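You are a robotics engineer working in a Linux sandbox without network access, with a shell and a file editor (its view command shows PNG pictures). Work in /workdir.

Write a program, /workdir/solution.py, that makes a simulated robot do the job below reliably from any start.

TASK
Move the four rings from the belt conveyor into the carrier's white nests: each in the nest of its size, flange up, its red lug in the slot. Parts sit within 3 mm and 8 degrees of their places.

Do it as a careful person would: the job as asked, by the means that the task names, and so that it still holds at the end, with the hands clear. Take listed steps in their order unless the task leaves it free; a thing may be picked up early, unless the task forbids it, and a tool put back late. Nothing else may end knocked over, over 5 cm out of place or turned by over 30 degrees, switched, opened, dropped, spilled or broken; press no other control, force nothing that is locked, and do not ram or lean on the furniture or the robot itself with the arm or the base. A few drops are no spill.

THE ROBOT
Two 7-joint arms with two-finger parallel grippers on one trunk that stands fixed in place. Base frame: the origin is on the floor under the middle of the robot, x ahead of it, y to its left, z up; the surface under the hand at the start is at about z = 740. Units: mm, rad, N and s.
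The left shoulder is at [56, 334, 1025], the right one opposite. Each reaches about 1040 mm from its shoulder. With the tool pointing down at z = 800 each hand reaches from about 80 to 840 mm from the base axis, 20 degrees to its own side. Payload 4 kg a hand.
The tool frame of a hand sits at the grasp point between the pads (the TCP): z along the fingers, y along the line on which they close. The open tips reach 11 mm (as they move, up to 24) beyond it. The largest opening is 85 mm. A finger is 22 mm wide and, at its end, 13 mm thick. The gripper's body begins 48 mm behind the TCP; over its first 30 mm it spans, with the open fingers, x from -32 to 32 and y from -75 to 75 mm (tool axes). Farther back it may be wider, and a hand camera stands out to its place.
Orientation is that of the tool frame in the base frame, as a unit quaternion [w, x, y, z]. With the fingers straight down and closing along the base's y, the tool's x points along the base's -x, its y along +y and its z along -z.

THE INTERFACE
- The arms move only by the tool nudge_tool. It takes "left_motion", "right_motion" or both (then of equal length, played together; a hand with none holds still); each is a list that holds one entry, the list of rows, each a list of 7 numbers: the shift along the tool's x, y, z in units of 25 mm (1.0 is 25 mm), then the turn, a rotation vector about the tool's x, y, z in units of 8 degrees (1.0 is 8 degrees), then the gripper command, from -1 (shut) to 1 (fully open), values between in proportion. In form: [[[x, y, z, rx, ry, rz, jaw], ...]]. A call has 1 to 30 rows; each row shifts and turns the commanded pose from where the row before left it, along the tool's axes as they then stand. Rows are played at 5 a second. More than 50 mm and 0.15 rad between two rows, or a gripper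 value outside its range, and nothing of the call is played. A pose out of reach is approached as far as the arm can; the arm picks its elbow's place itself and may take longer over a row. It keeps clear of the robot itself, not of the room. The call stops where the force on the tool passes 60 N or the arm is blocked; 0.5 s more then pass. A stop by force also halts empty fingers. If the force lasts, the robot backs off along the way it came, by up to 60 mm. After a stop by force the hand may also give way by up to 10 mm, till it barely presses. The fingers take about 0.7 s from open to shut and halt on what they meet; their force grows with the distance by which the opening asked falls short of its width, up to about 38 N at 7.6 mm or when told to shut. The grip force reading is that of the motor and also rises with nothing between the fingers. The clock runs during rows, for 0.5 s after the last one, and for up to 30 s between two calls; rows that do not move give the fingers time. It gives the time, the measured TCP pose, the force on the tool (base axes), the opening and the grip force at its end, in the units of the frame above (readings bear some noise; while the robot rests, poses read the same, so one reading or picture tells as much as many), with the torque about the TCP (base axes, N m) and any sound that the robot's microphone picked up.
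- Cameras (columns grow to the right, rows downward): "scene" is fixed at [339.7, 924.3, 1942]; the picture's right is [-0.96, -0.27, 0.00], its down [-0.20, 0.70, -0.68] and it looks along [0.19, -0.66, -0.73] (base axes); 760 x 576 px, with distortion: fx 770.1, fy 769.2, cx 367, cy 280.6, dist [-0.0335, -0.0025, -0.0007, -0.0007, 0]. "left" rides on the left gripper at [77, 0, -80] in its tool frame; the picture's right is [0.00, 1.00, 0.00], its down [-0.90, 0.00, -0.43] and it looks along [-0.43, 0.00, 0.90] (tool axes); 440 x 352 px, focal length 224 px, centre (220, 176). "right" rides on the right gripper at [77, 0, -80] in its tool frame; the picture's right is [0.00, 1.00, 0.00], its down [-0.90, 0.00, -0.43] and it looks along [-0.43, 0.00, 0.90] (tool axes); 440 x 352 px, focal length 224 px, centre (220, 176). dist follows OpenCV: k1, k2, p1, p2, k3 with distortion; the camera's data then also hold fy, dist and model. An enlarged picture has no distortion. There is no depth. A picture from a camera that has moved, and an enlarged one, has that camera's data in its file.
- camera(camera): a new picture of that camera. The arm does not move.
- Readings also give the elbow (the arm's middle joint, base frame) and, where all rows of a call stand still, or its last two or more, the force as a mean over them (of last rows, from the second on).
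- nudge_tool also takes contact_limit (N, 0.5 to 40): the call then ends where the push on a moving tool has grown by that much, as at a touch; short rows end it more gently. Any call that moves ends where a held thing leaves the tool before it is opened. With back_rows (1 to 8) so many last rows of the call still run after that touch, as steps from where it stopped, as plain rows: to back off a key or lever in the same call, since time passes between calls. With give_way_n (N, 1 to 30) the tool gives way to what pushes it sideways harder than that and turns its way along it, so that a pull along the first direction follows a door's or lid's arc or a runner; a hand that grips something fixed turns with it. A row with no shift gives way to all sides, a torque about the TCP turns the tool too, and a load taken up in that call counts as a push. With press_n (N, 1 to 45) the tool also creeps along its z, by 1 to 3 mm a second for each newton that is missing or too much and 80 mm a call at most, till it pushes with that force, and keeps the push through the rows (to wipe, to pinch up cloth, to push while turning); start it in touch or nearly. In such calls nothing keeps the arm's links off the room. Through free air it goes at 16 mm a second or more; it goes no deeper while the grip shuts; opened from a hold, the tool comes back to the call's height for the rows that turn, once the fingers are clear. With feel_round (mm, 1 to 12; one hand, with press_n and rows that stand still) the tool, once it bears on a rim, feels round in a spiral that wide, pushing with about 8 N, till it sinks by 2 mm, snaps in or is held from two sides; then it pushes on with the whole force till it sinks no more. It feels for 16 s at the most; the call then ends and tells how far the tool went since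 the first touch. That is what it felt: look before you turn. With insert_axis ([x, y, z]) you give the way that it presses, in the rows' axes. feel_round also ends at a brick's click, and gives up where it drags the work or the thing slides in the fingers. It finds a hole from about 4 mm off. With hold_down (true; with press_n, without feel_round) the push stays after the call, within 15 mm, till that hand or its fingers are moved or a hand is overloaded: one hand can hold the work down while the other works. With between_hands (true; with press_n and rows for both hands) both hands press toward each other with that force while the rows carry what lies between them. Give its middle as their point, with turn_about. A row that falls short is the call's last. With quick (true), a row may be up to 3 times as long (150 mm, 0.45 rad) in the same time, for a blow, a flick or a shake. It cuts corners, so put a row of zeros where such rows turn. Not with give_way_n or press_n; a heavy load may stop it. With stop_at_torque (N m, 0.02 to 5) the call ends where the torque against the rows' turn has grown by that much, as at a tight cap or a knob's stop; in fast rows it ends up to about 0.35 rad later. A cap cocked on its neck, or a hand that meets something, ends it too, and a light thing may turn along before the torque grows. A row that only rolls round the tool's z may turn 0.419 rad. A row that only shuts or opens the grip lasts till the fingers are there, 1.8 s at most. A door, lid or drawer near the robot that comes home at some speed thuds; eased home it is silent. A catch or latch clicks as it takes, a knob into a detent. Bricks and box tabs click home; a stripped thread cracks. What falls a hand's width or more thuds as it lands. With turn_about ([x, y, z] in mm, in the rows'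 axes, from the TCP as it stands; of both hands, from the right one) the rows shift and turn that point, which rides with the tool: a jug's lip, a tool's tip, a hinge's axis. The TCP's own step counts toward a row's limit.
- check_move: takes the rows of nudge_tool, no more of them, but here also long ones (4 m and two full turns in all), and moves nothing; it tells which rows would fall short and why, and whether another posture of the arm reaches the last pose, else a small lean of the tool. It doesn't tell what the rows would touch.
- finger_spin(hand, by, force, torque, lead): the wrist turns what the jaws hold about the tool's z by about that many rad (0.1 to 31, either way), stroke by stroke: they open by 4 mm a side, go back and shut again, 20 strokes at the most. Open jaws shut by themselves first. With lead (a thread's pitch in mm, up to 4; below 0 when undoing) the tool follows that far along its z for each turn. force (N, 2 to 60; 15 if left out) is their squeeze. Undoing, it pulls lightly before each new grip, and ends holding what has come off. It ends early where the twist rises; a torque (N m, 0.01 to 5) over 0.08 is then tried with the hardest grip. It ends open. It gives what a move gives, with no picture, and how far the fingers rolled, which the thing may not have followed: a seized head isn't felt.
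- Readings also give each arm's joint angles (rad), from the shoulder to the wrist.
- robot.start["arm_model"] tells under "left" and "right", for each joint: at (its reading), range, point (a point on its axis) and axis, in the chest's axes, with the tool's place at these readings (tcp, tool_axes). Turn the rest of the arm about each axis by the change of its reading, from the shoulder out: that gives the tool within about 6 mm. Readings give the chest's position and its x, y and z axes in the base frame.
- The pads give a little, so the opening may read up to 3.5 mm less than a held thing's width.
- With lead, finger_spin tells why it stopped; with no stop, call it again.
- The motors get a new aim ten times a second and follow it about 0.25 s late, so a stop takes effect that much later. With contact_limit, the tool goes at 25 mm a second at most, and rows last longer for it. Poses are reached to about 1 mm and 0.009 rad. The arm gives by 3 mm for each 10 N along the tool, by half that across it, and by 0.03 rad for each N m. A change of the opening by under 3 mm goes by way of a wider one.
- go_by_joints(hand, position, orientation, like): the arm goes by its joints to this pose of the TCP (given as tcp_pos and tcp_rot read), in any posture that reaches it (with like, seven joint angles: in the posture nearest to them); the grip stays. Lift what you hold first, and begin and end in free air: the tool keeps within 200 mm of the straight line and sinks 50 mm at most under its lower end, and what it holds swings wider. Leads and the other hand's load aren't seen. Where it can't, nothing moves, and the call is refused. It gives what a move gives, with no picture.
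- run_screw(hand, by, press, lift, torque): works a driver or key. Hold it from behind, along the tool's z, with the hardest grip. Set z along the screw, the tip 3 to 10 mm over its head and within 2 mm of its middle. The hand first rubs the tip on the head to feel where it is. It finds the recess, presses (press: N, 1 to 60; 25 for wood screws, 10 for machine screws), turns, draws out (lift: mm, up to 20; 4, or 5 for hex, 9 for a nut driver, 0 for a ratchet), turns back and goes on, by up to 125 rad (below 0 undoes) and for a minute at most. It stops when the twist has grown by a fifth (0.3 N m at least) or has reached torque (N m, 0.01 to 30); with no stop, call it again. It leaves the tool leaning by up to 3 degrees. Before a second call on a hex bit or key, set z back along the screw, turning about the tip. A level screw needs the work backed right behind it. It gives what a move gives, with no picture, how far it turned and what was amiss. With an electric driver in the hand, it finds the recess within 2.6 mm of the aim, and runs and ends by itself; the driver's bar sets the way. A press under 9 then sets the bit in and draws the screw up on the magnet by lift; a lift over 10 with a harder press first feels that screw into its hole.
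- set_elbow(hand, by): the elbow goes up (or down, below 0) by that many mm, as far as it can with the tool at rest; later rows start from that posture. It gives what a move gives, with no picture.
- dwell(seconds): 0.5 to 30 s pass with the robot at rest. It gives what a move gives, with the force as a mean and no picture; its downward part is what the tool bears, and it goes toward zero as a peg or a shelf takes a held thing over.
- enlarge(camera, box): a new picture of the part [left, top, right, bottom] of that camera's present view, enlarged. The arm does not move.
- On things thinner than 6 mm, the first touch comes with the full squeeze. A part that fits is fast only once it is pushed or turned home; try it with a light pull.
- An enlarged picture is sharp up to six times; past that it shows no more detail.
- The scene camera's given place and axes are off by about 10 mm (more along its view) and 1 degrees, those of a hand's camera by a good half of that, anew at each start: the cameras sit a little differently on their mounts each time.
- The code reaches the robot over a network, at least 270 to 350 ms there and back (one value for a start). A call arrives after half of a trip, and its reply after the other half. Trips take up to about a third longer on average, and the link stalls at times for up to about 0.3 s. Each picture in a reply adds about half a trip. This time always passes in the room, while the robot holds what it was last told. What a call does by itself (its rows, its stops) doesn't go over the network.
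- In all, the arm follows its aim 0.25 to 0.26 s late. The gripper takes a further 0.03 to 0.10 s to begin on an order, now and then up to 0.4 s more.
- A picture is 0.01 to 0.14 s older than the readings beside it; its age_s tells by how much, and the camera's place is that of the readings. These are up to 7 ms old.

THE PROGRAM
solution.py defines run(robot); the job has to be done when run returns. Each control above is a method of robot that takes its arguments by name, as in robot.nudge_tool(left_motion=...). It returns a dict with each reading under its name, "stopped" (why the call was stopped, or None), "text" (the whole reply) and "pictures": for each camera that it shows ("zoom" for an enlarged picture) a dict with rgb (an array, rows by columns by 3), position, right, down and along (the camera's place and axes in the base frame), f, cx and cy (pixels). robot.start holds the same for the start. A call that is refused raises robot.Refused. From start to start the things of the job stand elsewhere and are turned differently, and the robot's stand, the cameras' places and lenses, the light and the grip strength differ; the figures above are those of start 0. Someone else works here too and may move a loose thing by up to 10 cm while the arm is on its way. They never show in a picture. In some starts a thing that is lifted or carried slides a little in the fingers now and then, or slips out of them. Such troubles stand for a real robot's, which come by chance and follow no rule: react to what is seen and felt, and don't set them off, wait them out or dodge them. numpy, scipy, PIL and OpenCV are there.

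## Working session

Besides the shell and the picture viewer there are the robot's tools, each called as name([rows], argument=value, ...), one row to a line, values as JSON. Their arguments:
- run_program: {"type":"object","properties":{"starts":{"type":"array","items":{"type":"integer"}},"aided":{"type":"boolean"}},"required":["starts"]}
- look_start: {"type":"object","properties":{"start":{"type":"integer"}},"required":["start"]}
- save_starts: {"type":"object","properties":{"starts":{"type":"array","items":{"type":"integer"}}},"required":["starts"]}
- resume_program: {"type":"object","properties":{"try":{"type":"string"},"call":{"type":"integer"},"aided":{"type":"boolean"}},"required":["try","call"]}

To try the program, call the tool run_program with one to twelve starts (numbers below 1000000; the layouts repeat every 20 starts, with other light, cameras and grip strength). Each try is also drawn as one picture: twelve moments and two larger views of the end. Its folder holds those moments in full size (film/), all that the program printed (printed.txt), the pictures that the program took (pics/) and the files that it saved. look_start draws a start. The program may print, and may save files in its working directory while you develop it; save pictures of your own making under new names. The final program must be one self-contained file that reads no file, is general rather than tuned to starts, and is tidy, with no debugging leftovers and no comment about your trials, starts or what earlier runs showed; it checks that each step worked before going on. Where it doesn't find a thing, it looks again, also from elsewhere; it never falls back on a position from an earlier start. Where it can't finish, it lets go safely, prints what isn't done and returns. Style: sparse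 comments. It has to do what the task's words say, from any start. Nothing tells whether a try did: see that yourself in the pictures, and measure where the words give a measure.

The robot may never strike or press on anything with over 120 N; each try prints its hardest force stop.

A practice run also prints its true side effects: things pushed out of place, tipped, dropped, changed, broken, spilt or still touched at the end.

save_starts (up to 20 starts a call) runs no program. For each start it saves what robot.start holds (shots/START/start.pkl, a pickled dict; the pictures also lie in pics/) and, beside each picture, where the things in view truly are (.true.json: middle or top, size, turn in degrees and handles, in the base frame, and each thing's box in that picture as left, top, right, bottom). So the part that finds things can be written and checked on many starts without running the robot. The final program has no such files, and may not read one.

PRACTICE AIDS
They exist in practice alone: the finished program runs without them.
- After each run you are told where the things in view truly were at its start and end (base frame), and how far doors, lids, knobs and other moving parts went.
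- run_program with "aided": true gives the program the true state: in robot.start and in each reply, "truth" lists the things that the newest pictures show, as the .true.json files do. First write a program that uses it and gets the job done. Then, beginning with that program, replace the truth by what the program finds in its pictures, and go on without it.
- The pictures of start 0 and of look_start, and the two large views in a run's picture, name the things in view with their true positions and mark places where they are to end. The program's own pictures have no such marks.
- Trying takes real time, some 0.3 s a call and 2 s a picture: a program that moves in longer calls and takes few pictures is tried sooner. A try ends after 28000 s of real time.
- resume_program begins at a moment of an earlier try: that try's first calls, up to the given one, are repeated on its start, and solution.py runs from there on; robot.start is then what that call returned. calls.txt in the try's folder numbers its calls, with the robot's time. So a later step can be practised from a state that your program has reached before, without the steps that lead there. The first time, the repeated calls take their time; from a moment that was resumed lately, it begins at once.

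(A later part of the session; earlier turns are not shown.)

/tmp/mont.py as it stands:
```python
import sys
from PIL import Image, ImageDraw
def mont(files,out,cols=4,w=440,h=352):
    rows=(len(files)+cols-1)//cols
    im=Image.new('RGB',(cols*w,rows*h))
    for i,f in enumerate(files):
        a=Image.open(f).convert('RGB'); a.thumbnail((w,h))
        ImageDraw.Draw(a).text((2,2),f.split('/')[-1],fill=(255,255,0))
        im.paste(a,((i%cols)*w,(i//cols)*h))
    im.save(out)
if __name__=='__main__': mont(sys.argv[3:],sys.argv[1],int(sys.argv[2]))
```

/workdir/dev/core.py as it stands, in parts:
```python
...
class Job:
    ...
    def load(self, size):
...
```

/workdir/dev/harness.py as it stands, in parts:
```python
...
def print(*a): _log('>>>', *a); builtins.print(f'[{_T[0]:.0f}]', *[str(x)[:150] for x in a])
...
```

View /workdir/runs/008_start9/film.png

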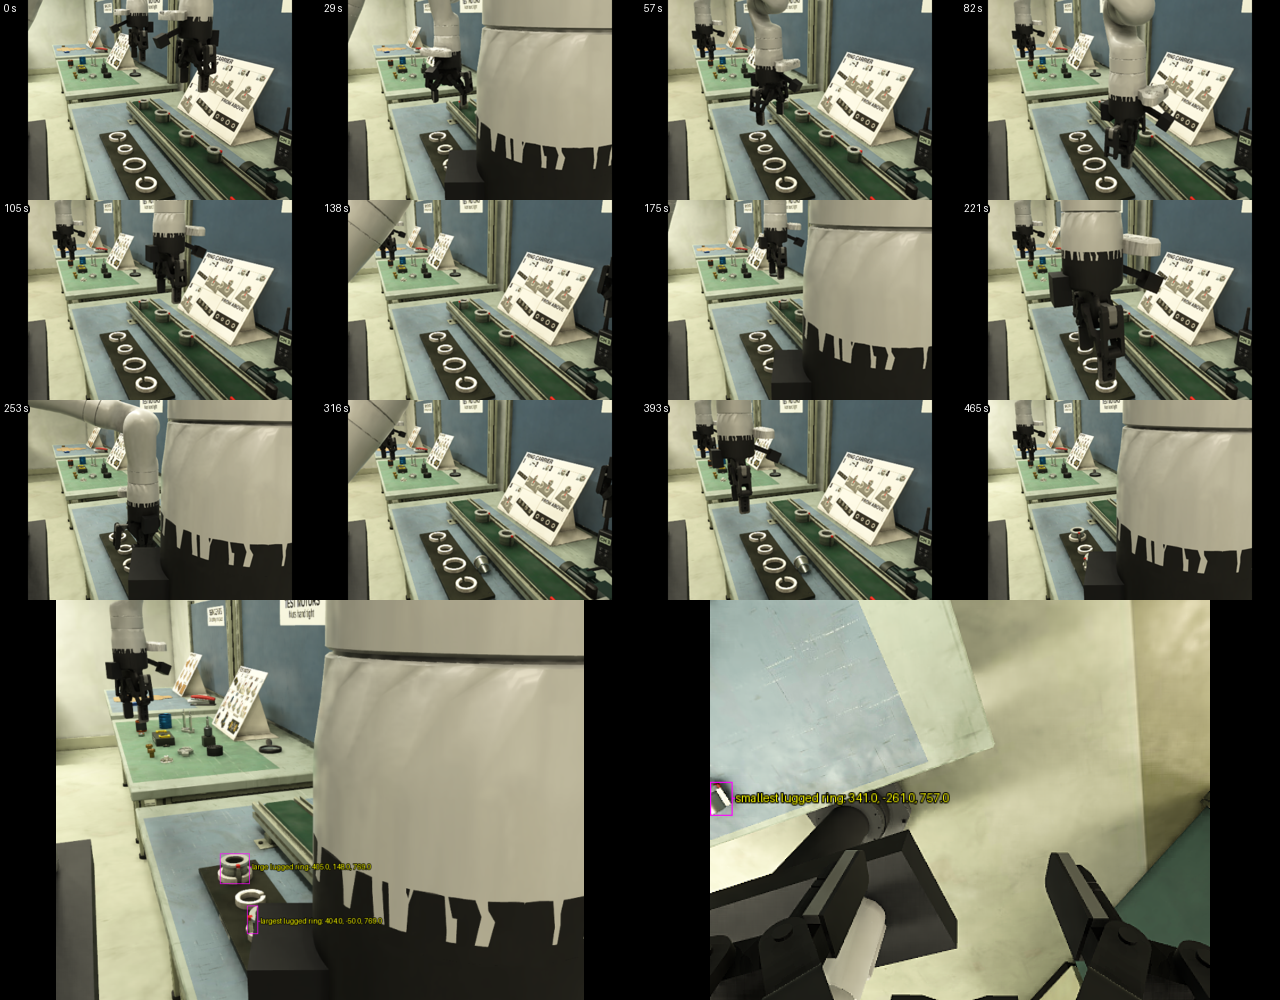

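```bash
cd /workdir; for s in 9 13 11 1; do echo $s; ls runs/008_start$s/pics/*.png | xargs -n1 basename | tr '\n' ' '; echo; done; cat runs/008_start9/calls.txt | sed -n 55,66p | cut -c1-200
```

```text
9
000_left.png 000_right.png 000_scene.png 004_left.png 007_left.png 009_left.png 012_left.png 014_left.png 017_left.png 020_left.png 021_zoom.png 022_zoom.png 023_zoom.png 026_left.png 030_right.png 032_right.png 035_right.png 037_right.png 038_zoom.png 041_right.png 043_right.png 044_zoom.png 045_zoom.png 048_right.png 049_zoom.png 052_zoom.png 059_scene.png 061_right.png 063_right.png 066_right.png 070_left.png 074_right.png 076_right.png 080_left.png 081_zoom.png 084_left.png 086_left.png 087_zoom.png 088_zoom.png 092_right.png 095_right.png 099_left.png 101_left.png 102_zoom.png 105_scene.png 107_left.png 108_zoom.png 110_left.png 112_left.png 113_zoom.png 115_zoom.png 117_left.png 120_left.png 121_zoom.png 124_right.png 127_right.png 130_left.png 134_right.png 136_right.png 140_left.png 143_right.png 146_right.png 148_scene.png 151_left.png 152_zoom.png 156_zoom.png 163_scene.png 166_right.png 168_right.png 171_right.png 174_left.png 178_right.png 180_right.png 183_left.png 186_left.png 188_left.png 191_right.png 192_zoom.png 195_right.png 198_left.png 200_left.png 202_scene.png 204_left.png 206_left.png 207_zoom.png 208_zoom.png 210_left.png 212_left.png 214_left.png 218_right.png 219_zoom.png 221_right.png 224_left.png 228_right.png 230_right.png 233_left.png 237_right.png 239_right.png 241_scene.png 244_left.png 245_zoom.png 248_zoom.png 252_zoom.png 255_zoom.png 257_zoom.png 260_left.png 261_zoom.png 263_left.png 264_zoom.png 265_zoom.png 268_zoom.png 273_zoom.png 275_zoom.png 277_zoom.png 280_left.png 281_zoom.png 
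13
000_left.png 000_right.png 000_scene.png 004_left.png 007_left.png 009_left.png 012_left.png 013_zoom.png 014_zoom.png 015_zoom.png 018_left.png 022_right.png 024_right.png 027_right.png 030_right.png 032_right.png 035_right.png 038_right.png 039_zoom.png 041_right.png 044_right.png 045_zoom.png 048_zoom.png 054_zoom.png 056_scene.png 060_left.png 061_zoom.png 062_zoom.png 065_left.png 066_zoom.png 067_zoom.png 071_right.png 075_left.png 077_left.png 079_zoom.png 080_zoom.png 081_zoom.png 082_zoom.png 083_zoom.png 087_right.png 089_right.png 093_left.png 094_zoom.png 095_zoom.png 099_right.png 103_left.png 104_zoom.png 105_zoom.png 106_zoom.png 110_right.png 114_left.png 115_zoom.png 116_zoom.png 117_zoom.png 118_zoom.png 122_right.png 124_scene.png 126_right.png 128_right.png 130_right.png 132_right.png 135_right.png 138_left.png 139_zoom.png 140_zoom.png 142_zoom.png 143_zoom.png 145_left.png 146_zoom.png 147_zoom.png 148_zoom.png 149_zoom.png 150_zoom.png 154_right.png 157_left.png 158_zoom.png 159_zoom.png 160_zoom.png 163_left.png 166_right.png 170_left.png 171_zoom.png 172_zoom.png 174_left.png 176_scene.png 178_left.png 179_zoom.png 182_zoom.png 188_scene.png 190_left.png 191_zoom.png 192_zoom.png 194_left.png 195_zoom.png 196_zoom.png 197_zoom.png 199_left.png 200_zoom.png 201_zoom.png 204_left.png 206_left.png 209_right.png 212_right.png 214_right.png 216_right.png 219_left.png 220_zoom.png 221_zoom.png 222_zoom.png 225_left.png 226_zoom.png 227_zoom.png 230_right.png 231_zoom.png 234_right.png 236_scene.png 238_right.png 240_right.png 242_right.png 244_right.png 246_right.png 247_zoom.png 251_left.png 252_zoom.png 253_zoom.png 254_zoom.png 256_left.png 257_zoom.png 258_zoom.png 259_zoom.png 262_right.png 266_left.png 267_zoom.png 269_left.png 272_right.png 275_left.png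 277_zoom.png 278_zoom.png 280_left.png 282_scene.png 285_right.png 286_zoom.png 289_zoom.png 294_zoom.png 296_zoom.png 298_zoom.png 301_right.png 302_zoom.png 304_right.png 305_zoom.png 308_zoom.png 314_scene.png 316_right.png 317_zoom.png 318_zoom.png 320_right.png 323_left.png 324_zoom.png 325_zoom.png 326_zoom.png 327_zoom.png 328_zoom.png 
11
000_left.png 000_right.png 000_scene.png 004_left.png 007_left.png 009_left.png 012_left.png 013_zoom.png 015_left.png 020_right.png 022_right.png 025_right.png 028_right.png 030_right.png 033_right.png 035_right.png 036_zoom.png 038_zoom.png 040_right.png 041_zoom.png 044_right.png 045_zoom.png 048_zoom.png 055_scene.png 057_right.png 058_zoom.png 059_zoom.png 062_right.png 063_zoom.png 064_zoom.png 068_zoom.png 073_scene.png 075_right.png 077_right.png 080_right.png 084_left.png 088_right.png 089_zoom.png 091_right.png 094_right.png 096_right.png 100_left.png 102_left.png 103_zoom.png 104_zoom.png 108_scene.png 110_left.png 111_zoom.png 115_zoom.png 121_zoom.png 123_zoom.png 126_zoom.png 129_left.png 130_zoom.png 134_right.png 135_zoom.png 138_zoom.png 143_scene.png 146_left.png 147_zoom.png 149_zoom.png 151_left.png 155_right.png 156_zoom.png 157_zoom.png 158_zoom.png 159_zoom.png 163_left.png 164_zoom.png 166_scene.png 169_right.png 170_zoom.png 171_zoom.png 172_zoom.png 173_zoom.png 174_zoom.png 178_left.png 179_zoom.png 181_scene.png 184_right.png 185_zoom.png 189_zoom.png 193_zoom.png 195_zoom.png 198_zoom.png 200_zoom.png 202_zoom.png 204_zoom.png 206_zoom.png 208_zoom.png 210_zoom.png 212_zoom.png 215_zoom.png 218_right.png 219_zoom.png 
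1
000_left.png 000_right.png 000_scene.png 005_right.png 009_left.png 011_left.png 014_left.png 016_left.png 019_left.png 020_zoom.png 021_zoom.png 022_zoom.png 025_left.png 026_zoom.png 030_right.png 032_right.png 035_right.png 037_right.png 040_right.png 042_right.png 043_zoom.png 047_zoom.png 051_zoom.png 053_zoom.png 055_zoom.png 059_right.png 060_zoom.png 064_left.png 065_zoom.png 069_zoom.png 075_zoom.png 077_zoom.png 079_zoom.png 083_left.png 084_zoom.png 087_left.png 088_zoom.png 091_zoom.png 095_zoom.png 097_zoom.png 099_zoom.png 103_left.png 104_zoom.png 105_zoom.png 107_left.png 108_zoom.png 112_zoom.png 118_scene.png 120_left.png 121_zoom.png 122_zoom.png 123_zoom.png 124_zoom.png 126_zoom.png 127_zoom.png 129_left.png 130_zoom.png 131_zoom.png 132_zoom.png 133_zoom.png 136_left.png 137_zoom.png 139_scene.png 141_left.png 142_zoom.png 143_zoom.png 144_zoom.png 145_zoom.png 146_zoom.png 147_zoom.png 148_zoom.png 151_left.png 152_zoom.png 153_zoom.png 154_zoom.png 155_zoom.png 158_left.png 159_zoom.png 161_scene.png 
55 96.8 s nudge_tool
56 97.1 s camera
57 101.2 s nudge_tool
58 104.7 s nudge_tool
59 105.0 s camera
60 107.8 s nudge_tool
61 108.2 s camera
62 111.6 s nudge_tool
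63 115.0 s nudge_tool
64 115.3 s camera
65 116.6 s enlarge
66 120.2 s nudge_tool
```

```bash
cd /workdir/runs; python3 /tmp/mont.py /tmp/m.png 4 008_start9/pics/{061_right,063_right,166_right,168_right}.png 008_start13/pics/{060_left,061_zoom,190_left,191_zoom}.png 008_start11/pics/{075_right,088_right,146_left,147_zoom}.png
```

```text
(no output)
```

View /tmp/m.png

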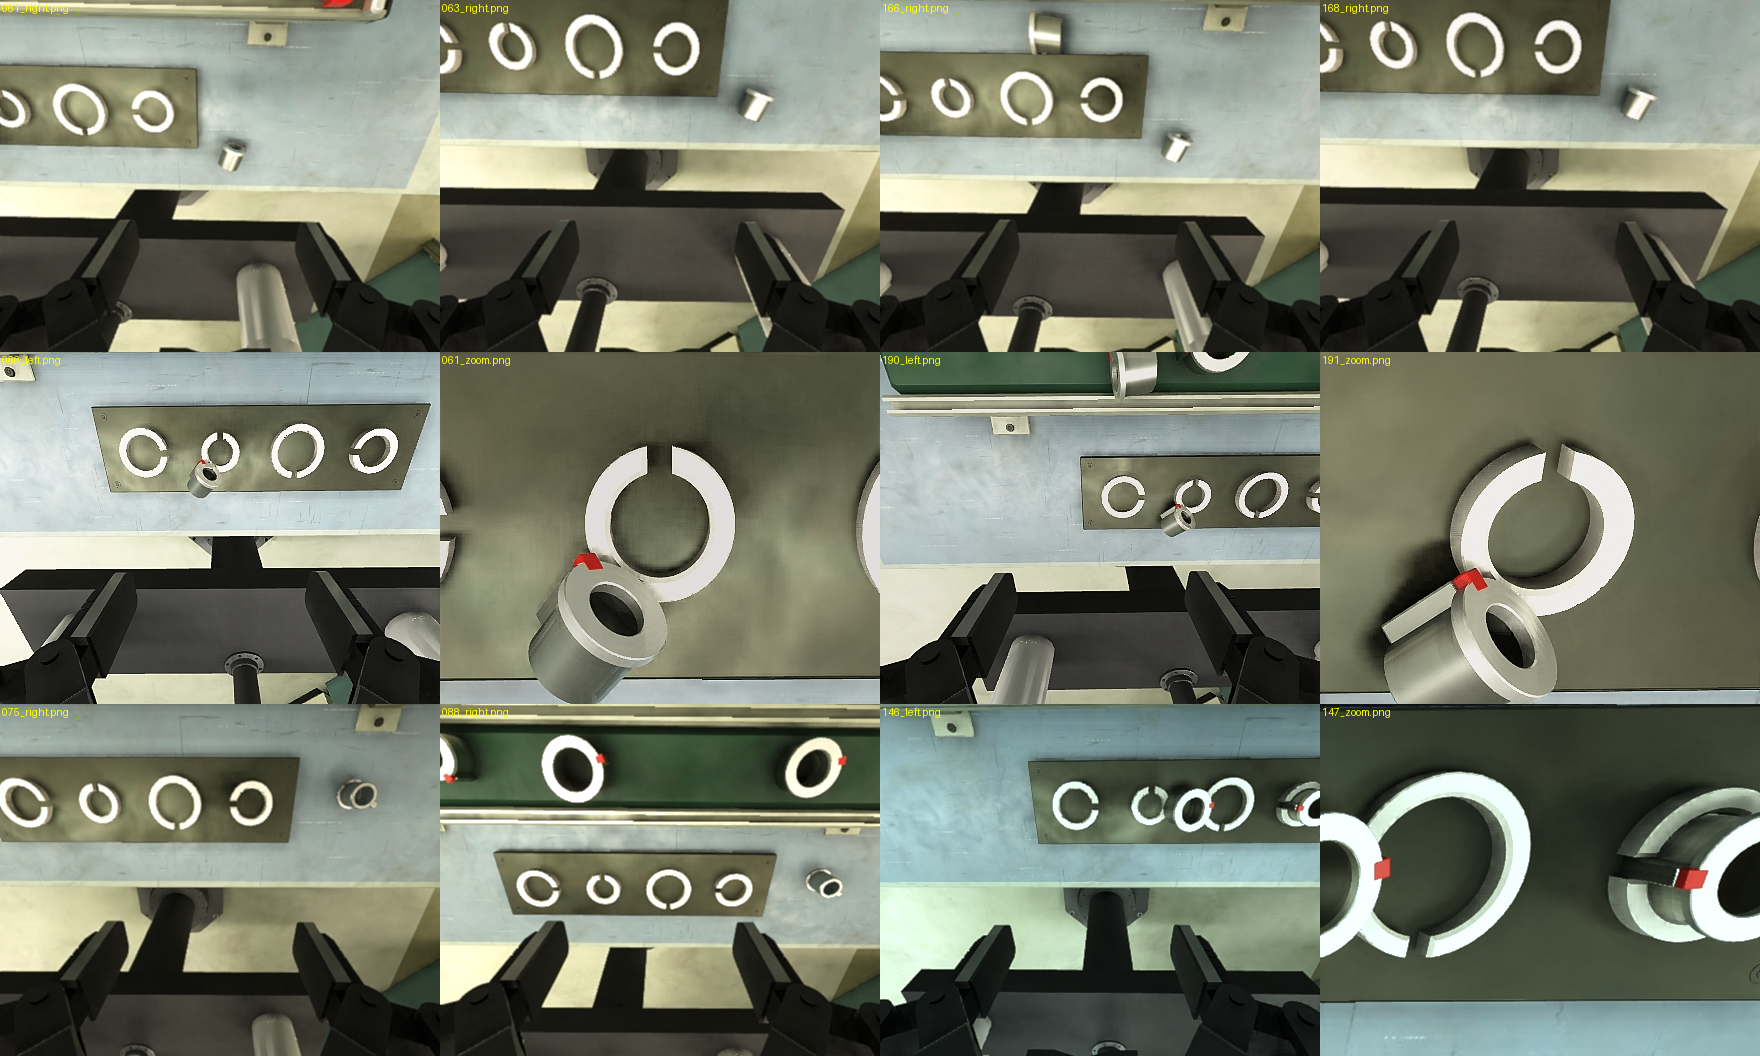

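```bash
cd /workdir; python3 - <<'E'
import pickle,re,json,glob,numpy as np
s=pickle.load(open('shots/0/start.pkl','rb'))
print(s.keys())
print(json.dumps(s['arm_model'],indent=0).replace('\n','')[:2500])
for d in sorted(glob.glob('runs/008*')):
    first={}
    for l in open(d+'/log.txt'):
        if 'pick ->' in l: pass
        if l.strip().startswith('truth'):
            for n,c,y,t in eval(l.strip()[6:]):
                if n in first and c[2]==817 and t==0 and np.hypot(c[0]-first[n][0][0],c[1]-first[n][0][1])>4: print(d,n,first[n],c,y)
                first[n]=(c,y)
E
grep -B3 "fell short" runs/008_start{6,7,11}/log.txt | cut -c1-260 | head -40; cat shots/0/pics/*scene.true.json | head -c 2500
```

```text
dict_keys(['stopped', 'text', 'time', 'left_tcp_pos', 'left_tcp_rot', 'left_contact_force', 'left_moment', 'left_width', 'left_gripper_force', 'left_joint angles', 'left_elbow', 'right_tcp_pos', 'right_tcp_rot', 'right_contact_force', 'right_moment', 'right_width', 'right_gripper_force', 'right_joint angles', 'right_elbow', 'chest position', 'chest axes', 'pictures'])
runs/008_start6/log.txt-[246] spot_rings -> {} (0.0s)
runs/008_start6/log.txt-   #138 l 6r [288.8, 604.2, 984.9] F [-0.1, -0.1, 0.1] w 85.4 q [ 0.   0.3  1.1  1.9 -0.3  1.1  0.8]  
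runs/008_start6/log.txt-   #139 r 6r [305.6, -396.5, 989.9] F [1.1, -0.2, 0.3] w 85.4 q [-0.  -0.1  0.2  2.1  0.   1.1  0.2]  
runs/008_start6/log.txt:[252] search SETBACK the right hand didn't arrive: the hand fell short
runs/008_start6/log.txt:>>> largest ring: the right hand didn't arrive: the hand fell short
--
runs/008_start7/log.txt-[172] load -> None (1.9s)
runs/008_start7/log.txt-[172] plan -> (0.0, 'left', 0, 0, 19, 8) (0.0s)
runs/008_start7/log.txt-   #96 r 21r [297.9, -609.2, 980.0] F [0.1, 0.0, -0.1] w 66.2 q [-0.1  0.3  1.   1.9 -0.3  1.1  0.8]  
runs/008_start7/log.txt:[179] load SETBACK the right hand didn't arrive: the hand fell short
runs/008_start7/log.txt:>>> largest ring: the right hand didn't arrive: the hand fell short
--
runs/008_start11/log.txt-      truth [('smallest', [565.0, -389.0, 757.0], -122.0, 180), ('small lu', [729.0, 76.0, 817.0], -150.0, 0), ('large lu', [722.0, -279.0, 817.0], -73.0, 0), ('largest ', [719.0, -55.0, 817.0], -69.0, 0)]
runs/008_start11/log.txt-[146] spot_rings -> {3:q0.50(732.8,63.2,767.6 yaw -151.2 tilt 0.9)} (0.2s)
runs/008_start11/log.txt-   #85 l 9r [308.0, 135.0, 992.9] F [-0.1, -0.3, 0.6] w 85.1 q [ 0.8  0.1  0.1  2.  -0.   1.1 -0.6]  
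runs/008_start11/log.txt:[152] search SETBACK the left hand didn't arrive: the hand fell short
runs/008_start11/log.txt:>>> smallest ring: the left hand didn't arrive: the hand fell short
{"time_s": 0.0, "things": [{"name": "smallest lugged ring", "centre": [657.0, -218.0, 817.0], "size": [41.0, 38.0, 34.0], "yaw": 7.0, "tilt": 0, "foot_top_z": [800.0, 834.0], "box": [364, 222, 384, 245]}, {"name": "small lugged ring", "centre": [687.0, 227.0, 817.0], "size": [47.0, 44.0, 34.0], "yaw": 119.0, "tilt": 0, "foot_top_z": [800.0, 834.0], "box": [274, 386, 300, 419]}, {"name": "large lugged ring", "centre": [677.0, 130.0, 817.0], "size": [53.0, 50.0, 34.0], "yaw": -101.0, "tilt": 0, "foot_top_z": [800.0, 834.0], "box": [297, 344, 325, 376]}, {"name": "largest lugged ring", "centre": [669.0, -19.0, 817.0], "size": [59.0, 56.0, 34.0], "yaw": 110.0, "tilt": 0, "foot_top_z": [800.0, 834.0], "box": [325, 285, 354, 319]}, {"name": "nest carrier", "centre": [505.0, -100.0, 751.0], "size": [420.0, 110.0, 23.0], "yaw": -90.0, "tilt": 0, "foot_top_z": [740.0, 763.0], "box": [377, 237, 476, 403]}]}Traceback (most recent call last):
  File "<stdin>", line 4, in <module>
KeyError: 'arm_model'
```

```bash
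cd /workdir; python3 /tmp/mont.py /tmp/m.png 3 runs/008_start9/film/{02*,03*,07*}.png runs/008_start1/film/{04*,05*,07*}.png; python3 -c "
from PIL import Image
print(Image.open(__import__('glob').glob('runs/008_start9/film/07*')[0]).size)"; nproc; free -g | head -2
```

```text
(640, 400)
2
               total        used        free      shared  buff/cache   available
Mem:               3           0           3           0           0           3
```

```bash
cd /workdir; ls runs/002_start4 runs/003_start4 | head -40; cat dev/t_plan.py; python3 - <<'E'
import pickle,re,json,glob,numpy as np
for d in sorted(glob.glob('runs/008*')):
    first={}
    for l in open(d+'/log.txt'):
        if l.strip().startswith('truth'):
            for n,c,y,t in eval(l.strip()[6:]):
                if n in first and c[2]==817 and t==0 and np.hypot(c[0]-first[n][0][0],c[1]-first[n][0][1])>4: print(d,n,first[n],c,y)
                first[n]=(c,y)
E
```

```text
runs/002_start4:
calls.txt
film
film.png
pics
printed.txt
solution.py

runs/003_start4:
calls.txt
film
film.png
pics
printed.txt
solution.py
import json, re, time, sys
from core import *
np.set_printoptions(precision=1, suppress=True)
txt=open('../runs/002_start4/printed.txt').read().split('\n')[1]
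import pickle
class R: pass
def mk(s):
    r=R(); r.start=pickle.load(open(f'../shots/{s}/start.pkl','rb')); r.start['arm_model']=json.loads(txt)
    T={}
    for c in ('scene','left','right'):
        for t in json.load(open(f'../shots/{s}/pics/000_{c}.true.json'))['things']: T[t['name']]=t
    j=Job(r); c=T['nest carrier']['centre']
    j.nests={k:upright(c[0],c[1]+(50,-150,150,-50)[k],NEST_TOP,(0,90,-90,180)[k]*DEG) for k in range(4)}
    j.rings={k:upright(*T[NAMES[k]+' lugged ring']['centre'][:2],834,T[NAMES[k]+' lugged ring']['yaw']*DEG) for k in range(4)}
    j.conveyor=upright(c[0]+160,c[1]-350,BELT,0)
    return j
if __name__=='__main__':
  for s in range(20):
    j=mk(s);o=[];t0=time.time()
    for k in range(4):
        try:
            p=j.plan(k,j.seat(k));r=j.route(p.arm,k,j.rings[k]@p.hold,p.hold,j.seat(k))
            o.append(f"{p.grip.side[0]} {p.grip[2:]} z{max(x[2,3] for x in r):.0f}")
        except Setback as e: o.append('FAIL')
        j.rings[k]=j.seat(k)
    print(s,' | '.join(o),f'{time.time()-t0:.1f}s')
runs/008_start0 smallest ([657.0, -218.0, 817.0], 7.0) [668.0, -313.0, 817.0] 3.0
runs/008_start3 small lu ([635.0, 217.0, 817.0], 154.0) [621.0, 290.0, 817.0] 146.0
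runs/008_start7 smallest ([603.0, -66.0, 817.0], 141.0) [638.0, 14.0, 817.0] 148.0
runs/008_start8 smallest ([702.0, -268.0, 817.0], -178.0) [740.0, -212.0, 817.0] 167.0
runs/008_start8 smallest ([740.0, -212.0, 817.0], 167.0) [708.0, -212.0, 817.0] 161.0
runs/008_start9 smallest ([591.0, -174.0, 817.0], -51.0) [551.0, -244.0, 817.0] -49.0
```

View /tmp/m.png

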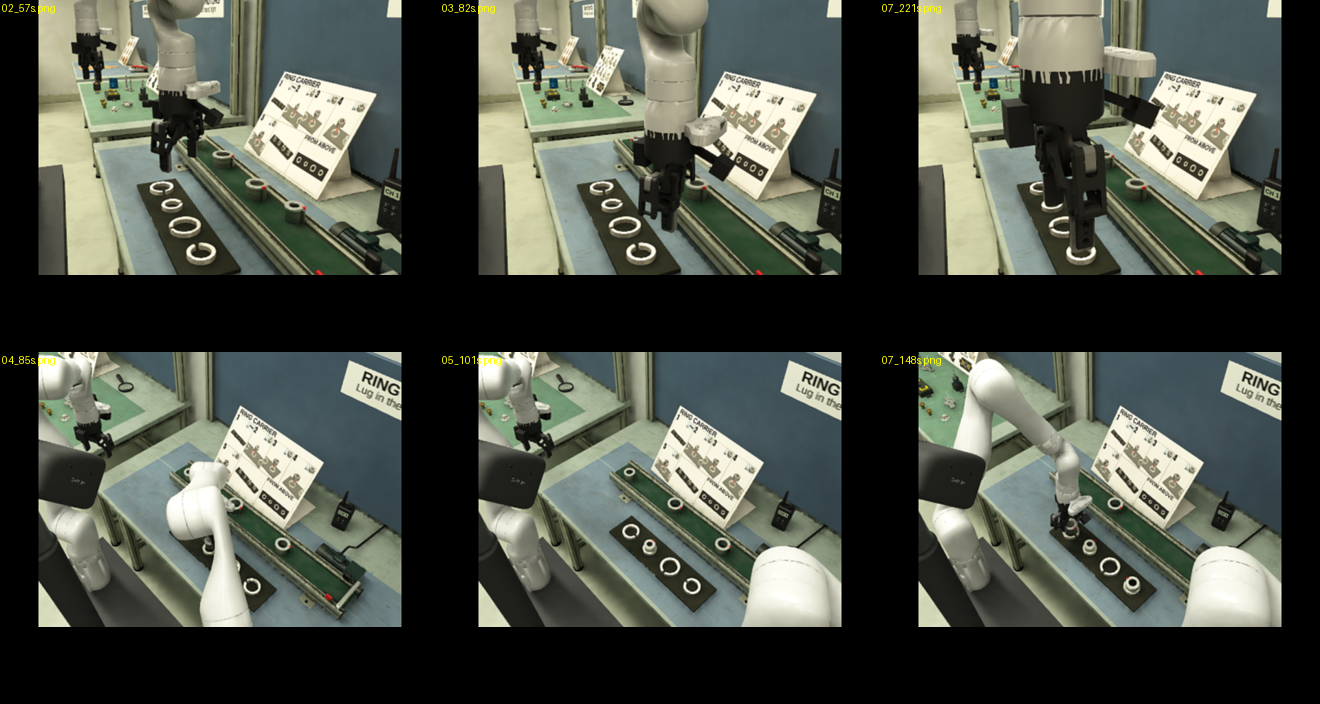

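```bash
cd /workdir; grep -B4 -A5 "didn't arrive" runs/008_start7/log.txt | cut -c1-200 | head -24;  grep -B4 -A5 "didn't arrive" runs/008_start6/log.txt | cut -c1-200 | head -24; grep -B4 -A5 "didn't arrive" runs/008_start11/log.txt | cut -c1-200 | head -24; sed -n 2p runs/002_start4/printed.txt | cut -c1-2600
```

```text
[172] spot_rings -> {2:q0.75(454.9,98.8,784.8 yaw -89.7 tilt 0.5)} (0.1s)
[172] load -> None (1.9s)
[172] plan -> (0.0, 'left', 0, 0, 19, 8) (0.0s)
   #96 r 21r [297.9, -609.2, 980.0] F [0.1, 0.0, -0.1] w 66.2 q [-0.1  0.3  1.   1.9 -0.3  1.1  0.8]  
[179] load SETBACK the right hand didn't arrive: the hand fell short
>>> largest ring: the right hand didn't arrive: the hand fell short
   #97 r 2r [298.4, -608.1, 1012.9] F [-0.8, -0.2, 0.1] w 66.2 q [-0.1  0.2  1.   1.8 -0.2  1.2  0.8]  
[181] plan -> (0.0, 'left', 0, 0, 19, 8) (0.0s)
   #99 r 1r [289.0, -604.4, 983.2] F [-0.2, 0.7, -0.3] w 66.2 q [-0.1  0.3  1.   1.9 -0.2  1.1  0.8]  
   #100 l 15r [613.8, 169.8, 875.7] F [-0.7, 0.4, 0.5] w 71.8 q [ 0.3  0.8 -0.   1.2  0.   1.1  1.4]  
[186] spot_rings -> {3:q0.70(612.2,167.7,833.5 yaw -93.4 tilt 0.1)} (0.4s)
[246] spot_rings -> {} (0.0s)
[246] spot_rings -> {} (0.0s)
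   #138 l 6r [288.8, 604.2, 984.9] F [-0.1, -0.1, 0.1] w 85.4 q [ 0.   0.3  1.1  1.9 -0.3  1.1  0.8]  
   #139 r 6r [305.6, -396.5, 989.9] F [1.1, -0.2, 0.3] w 85.4 q [-0.  -0.1  0.2  2.1  0.   1.1  0.2]  
[252] search SETBACK the right hand didn't arrive: the hand fell short
>>> largest ring: the right hand didn't arrive: the hand fell short
   #140 r 2r [303.0, -393.3, 1021.3] F [0.9, -0.8, -0.9] w 85.4 q [-0.  -0.1  0.2  2.   0.   1.2  0.2]  
   #142 r 2r [267.9, -394.7, 989.5] F [0.5, 0.0, -0.4] w 85.4 q [ 0.  -0.2  0.3  2.2  0.1  1.1  0.2]  
[255] spot_rings -> {} (0.0s)
[255] spot_rings -> {} (0.0s)
[255] spot_rings -> {} (0.0s)
[146] spot_rings -> {3:q0.58(732.9,64.1,771.5 yaw -151.1 tilt 0.2)} (0.3s)
      truth [('smallest', [565.0, -389.0, 757.0], -122.0, 180), ('small lu', [729.0, 76.0, 817.0], -150.0, 0), ('large lu', [722.0, -279.0, 817.0], -73.0, 0), ('largest ', [719.0, -55.0, 817.0], -69.0
[146] spot_rings -> {3:q0.50(732.8,63.2,767.6 yaw -151.2 tilt 0.9)} (0.2s)
   #85 l 9r [308.0, 135.0, 992.9] F [-0.1, -0.3, 0.6] w 85.1 q [ 0.8  0.1  0.1  2.  -0.   1.1 -0.6]  
[152] search SETBACK the left hand didn't arrive: the hand fell short
>>> smallest ring: the left hand didn't arrive: the hand fell short
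   #86 l 2r [306.9, 132.7, 1024.2] F [0.0, 0.5, -0.7] w 85.1 q [ 0.8  0.1  0.1  1.9 -0.   1.2 -0.7]  
[153] plan -> (9.2, 'left', 0, -18, 15, 8) (0.2s)
   #88 l 21r [724.8, 71.6, 873.1] F [-0.3, -0.5, -0.8] w 59.9 q [ 0.4  1.  -0.2  0.8  0.5  1.2  2. ]  
[159] spot_rings -> {1:q0.63(731.4,78.0,835.0 yaw -149.6 tilt 0.1)} (0.2s)
      truth [('smallest', [565.0, -389.0, 757.0], -122.0, 180), ('small lu', [729.0, 76.0, 817.0], -150.0, 0), ('large lu', [722.0, -279.0, 817.0], -73.0, 0), ('largest ', [719.0, -55.0, 817.0], -69.0
{"left": {"at": [-0.33249, 0.42935, -0.73915, 1.61321, 0.30369, 1.21737, 2.67402], "range": [[-3.05433, 3.05433], [-2.19911, 2.19911], [-3.05433, 3.05433], [0.03491, 2.53073], [-3.05433, 3.05433], [-2.04204, 2.04204], [-3.05433, 3.05433]], "point": [[60.0, 330.0, -128.4], [58.2, 335.1, 0.0], [139.0, 369.7, 191.3], [219.6, 392.5, 384.3], [392.0, 298.7, 314.0], [480.7, 253.7, 277.4], [480.6, 253.6, 109.9]], "axis": [[0.0, 0.0, -1.0], [-0.3263, 0.9453, 0.0], [0.3935, 0.1359, 0.9092], [0.3378, 0.8985, -0.2805], [0.8375, -0.4229, -0.346], [0.4508, 0.8926, 0.0002], [0.0002, 0.0001, -1.0]], "slides": [false, false, false, false, false, false, false], "tcp": [480.6, 253.6, -32.1], "tool_axes": [[-1.0, 0.0001, -0.0002], [0.0001, 1.0, 0.0001], [0.0002, 0.0001, -1.0]]}, "right": {"at": [-0.36792, 0.31765, -1.01142, 1.51617, 0.26965, 1.4556, 2.48954], "range": [[-3.05433, 3.05433], [-2.19911, 2.19911], [-3.05433, 3.05433], [0.03491, 2.53073], [-3.05433, 3.05433], [-2.04204, 2.04204], [-3.05433, 3.05433]], "point": [[60.0, -330.0, -128.4], [58.1, -335.0, 0.0], [117.1, -364.6, 199.9], [174.8, -383.2, 401.4], [335.9, -252.6, 379.4], [419.5, -188.6, 367.4], [419.5, -188.3, 199.9]], "axis": [[0.0, 0.0, 1.0], [0.3596, 0.9331, 0.0], [-0.2914, 0.1123, -0.95], [-0.5605,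 0.7847, 0.2647], [-0.7899, -0.6026, 0.1135], [-0.6065, 0.7951, 0.0001], [-0.0011, -0.0009, 1.0]], "slides": [false, false, false, false, false, false, false], "tcp": [419.7, -188.2, 57.9], "tool_axes": [[-1.0, 0.0003, -0.0011], [0.0003, 1.0, 0.0009], [0.0011, 0.0009, -1.0]]}}
```

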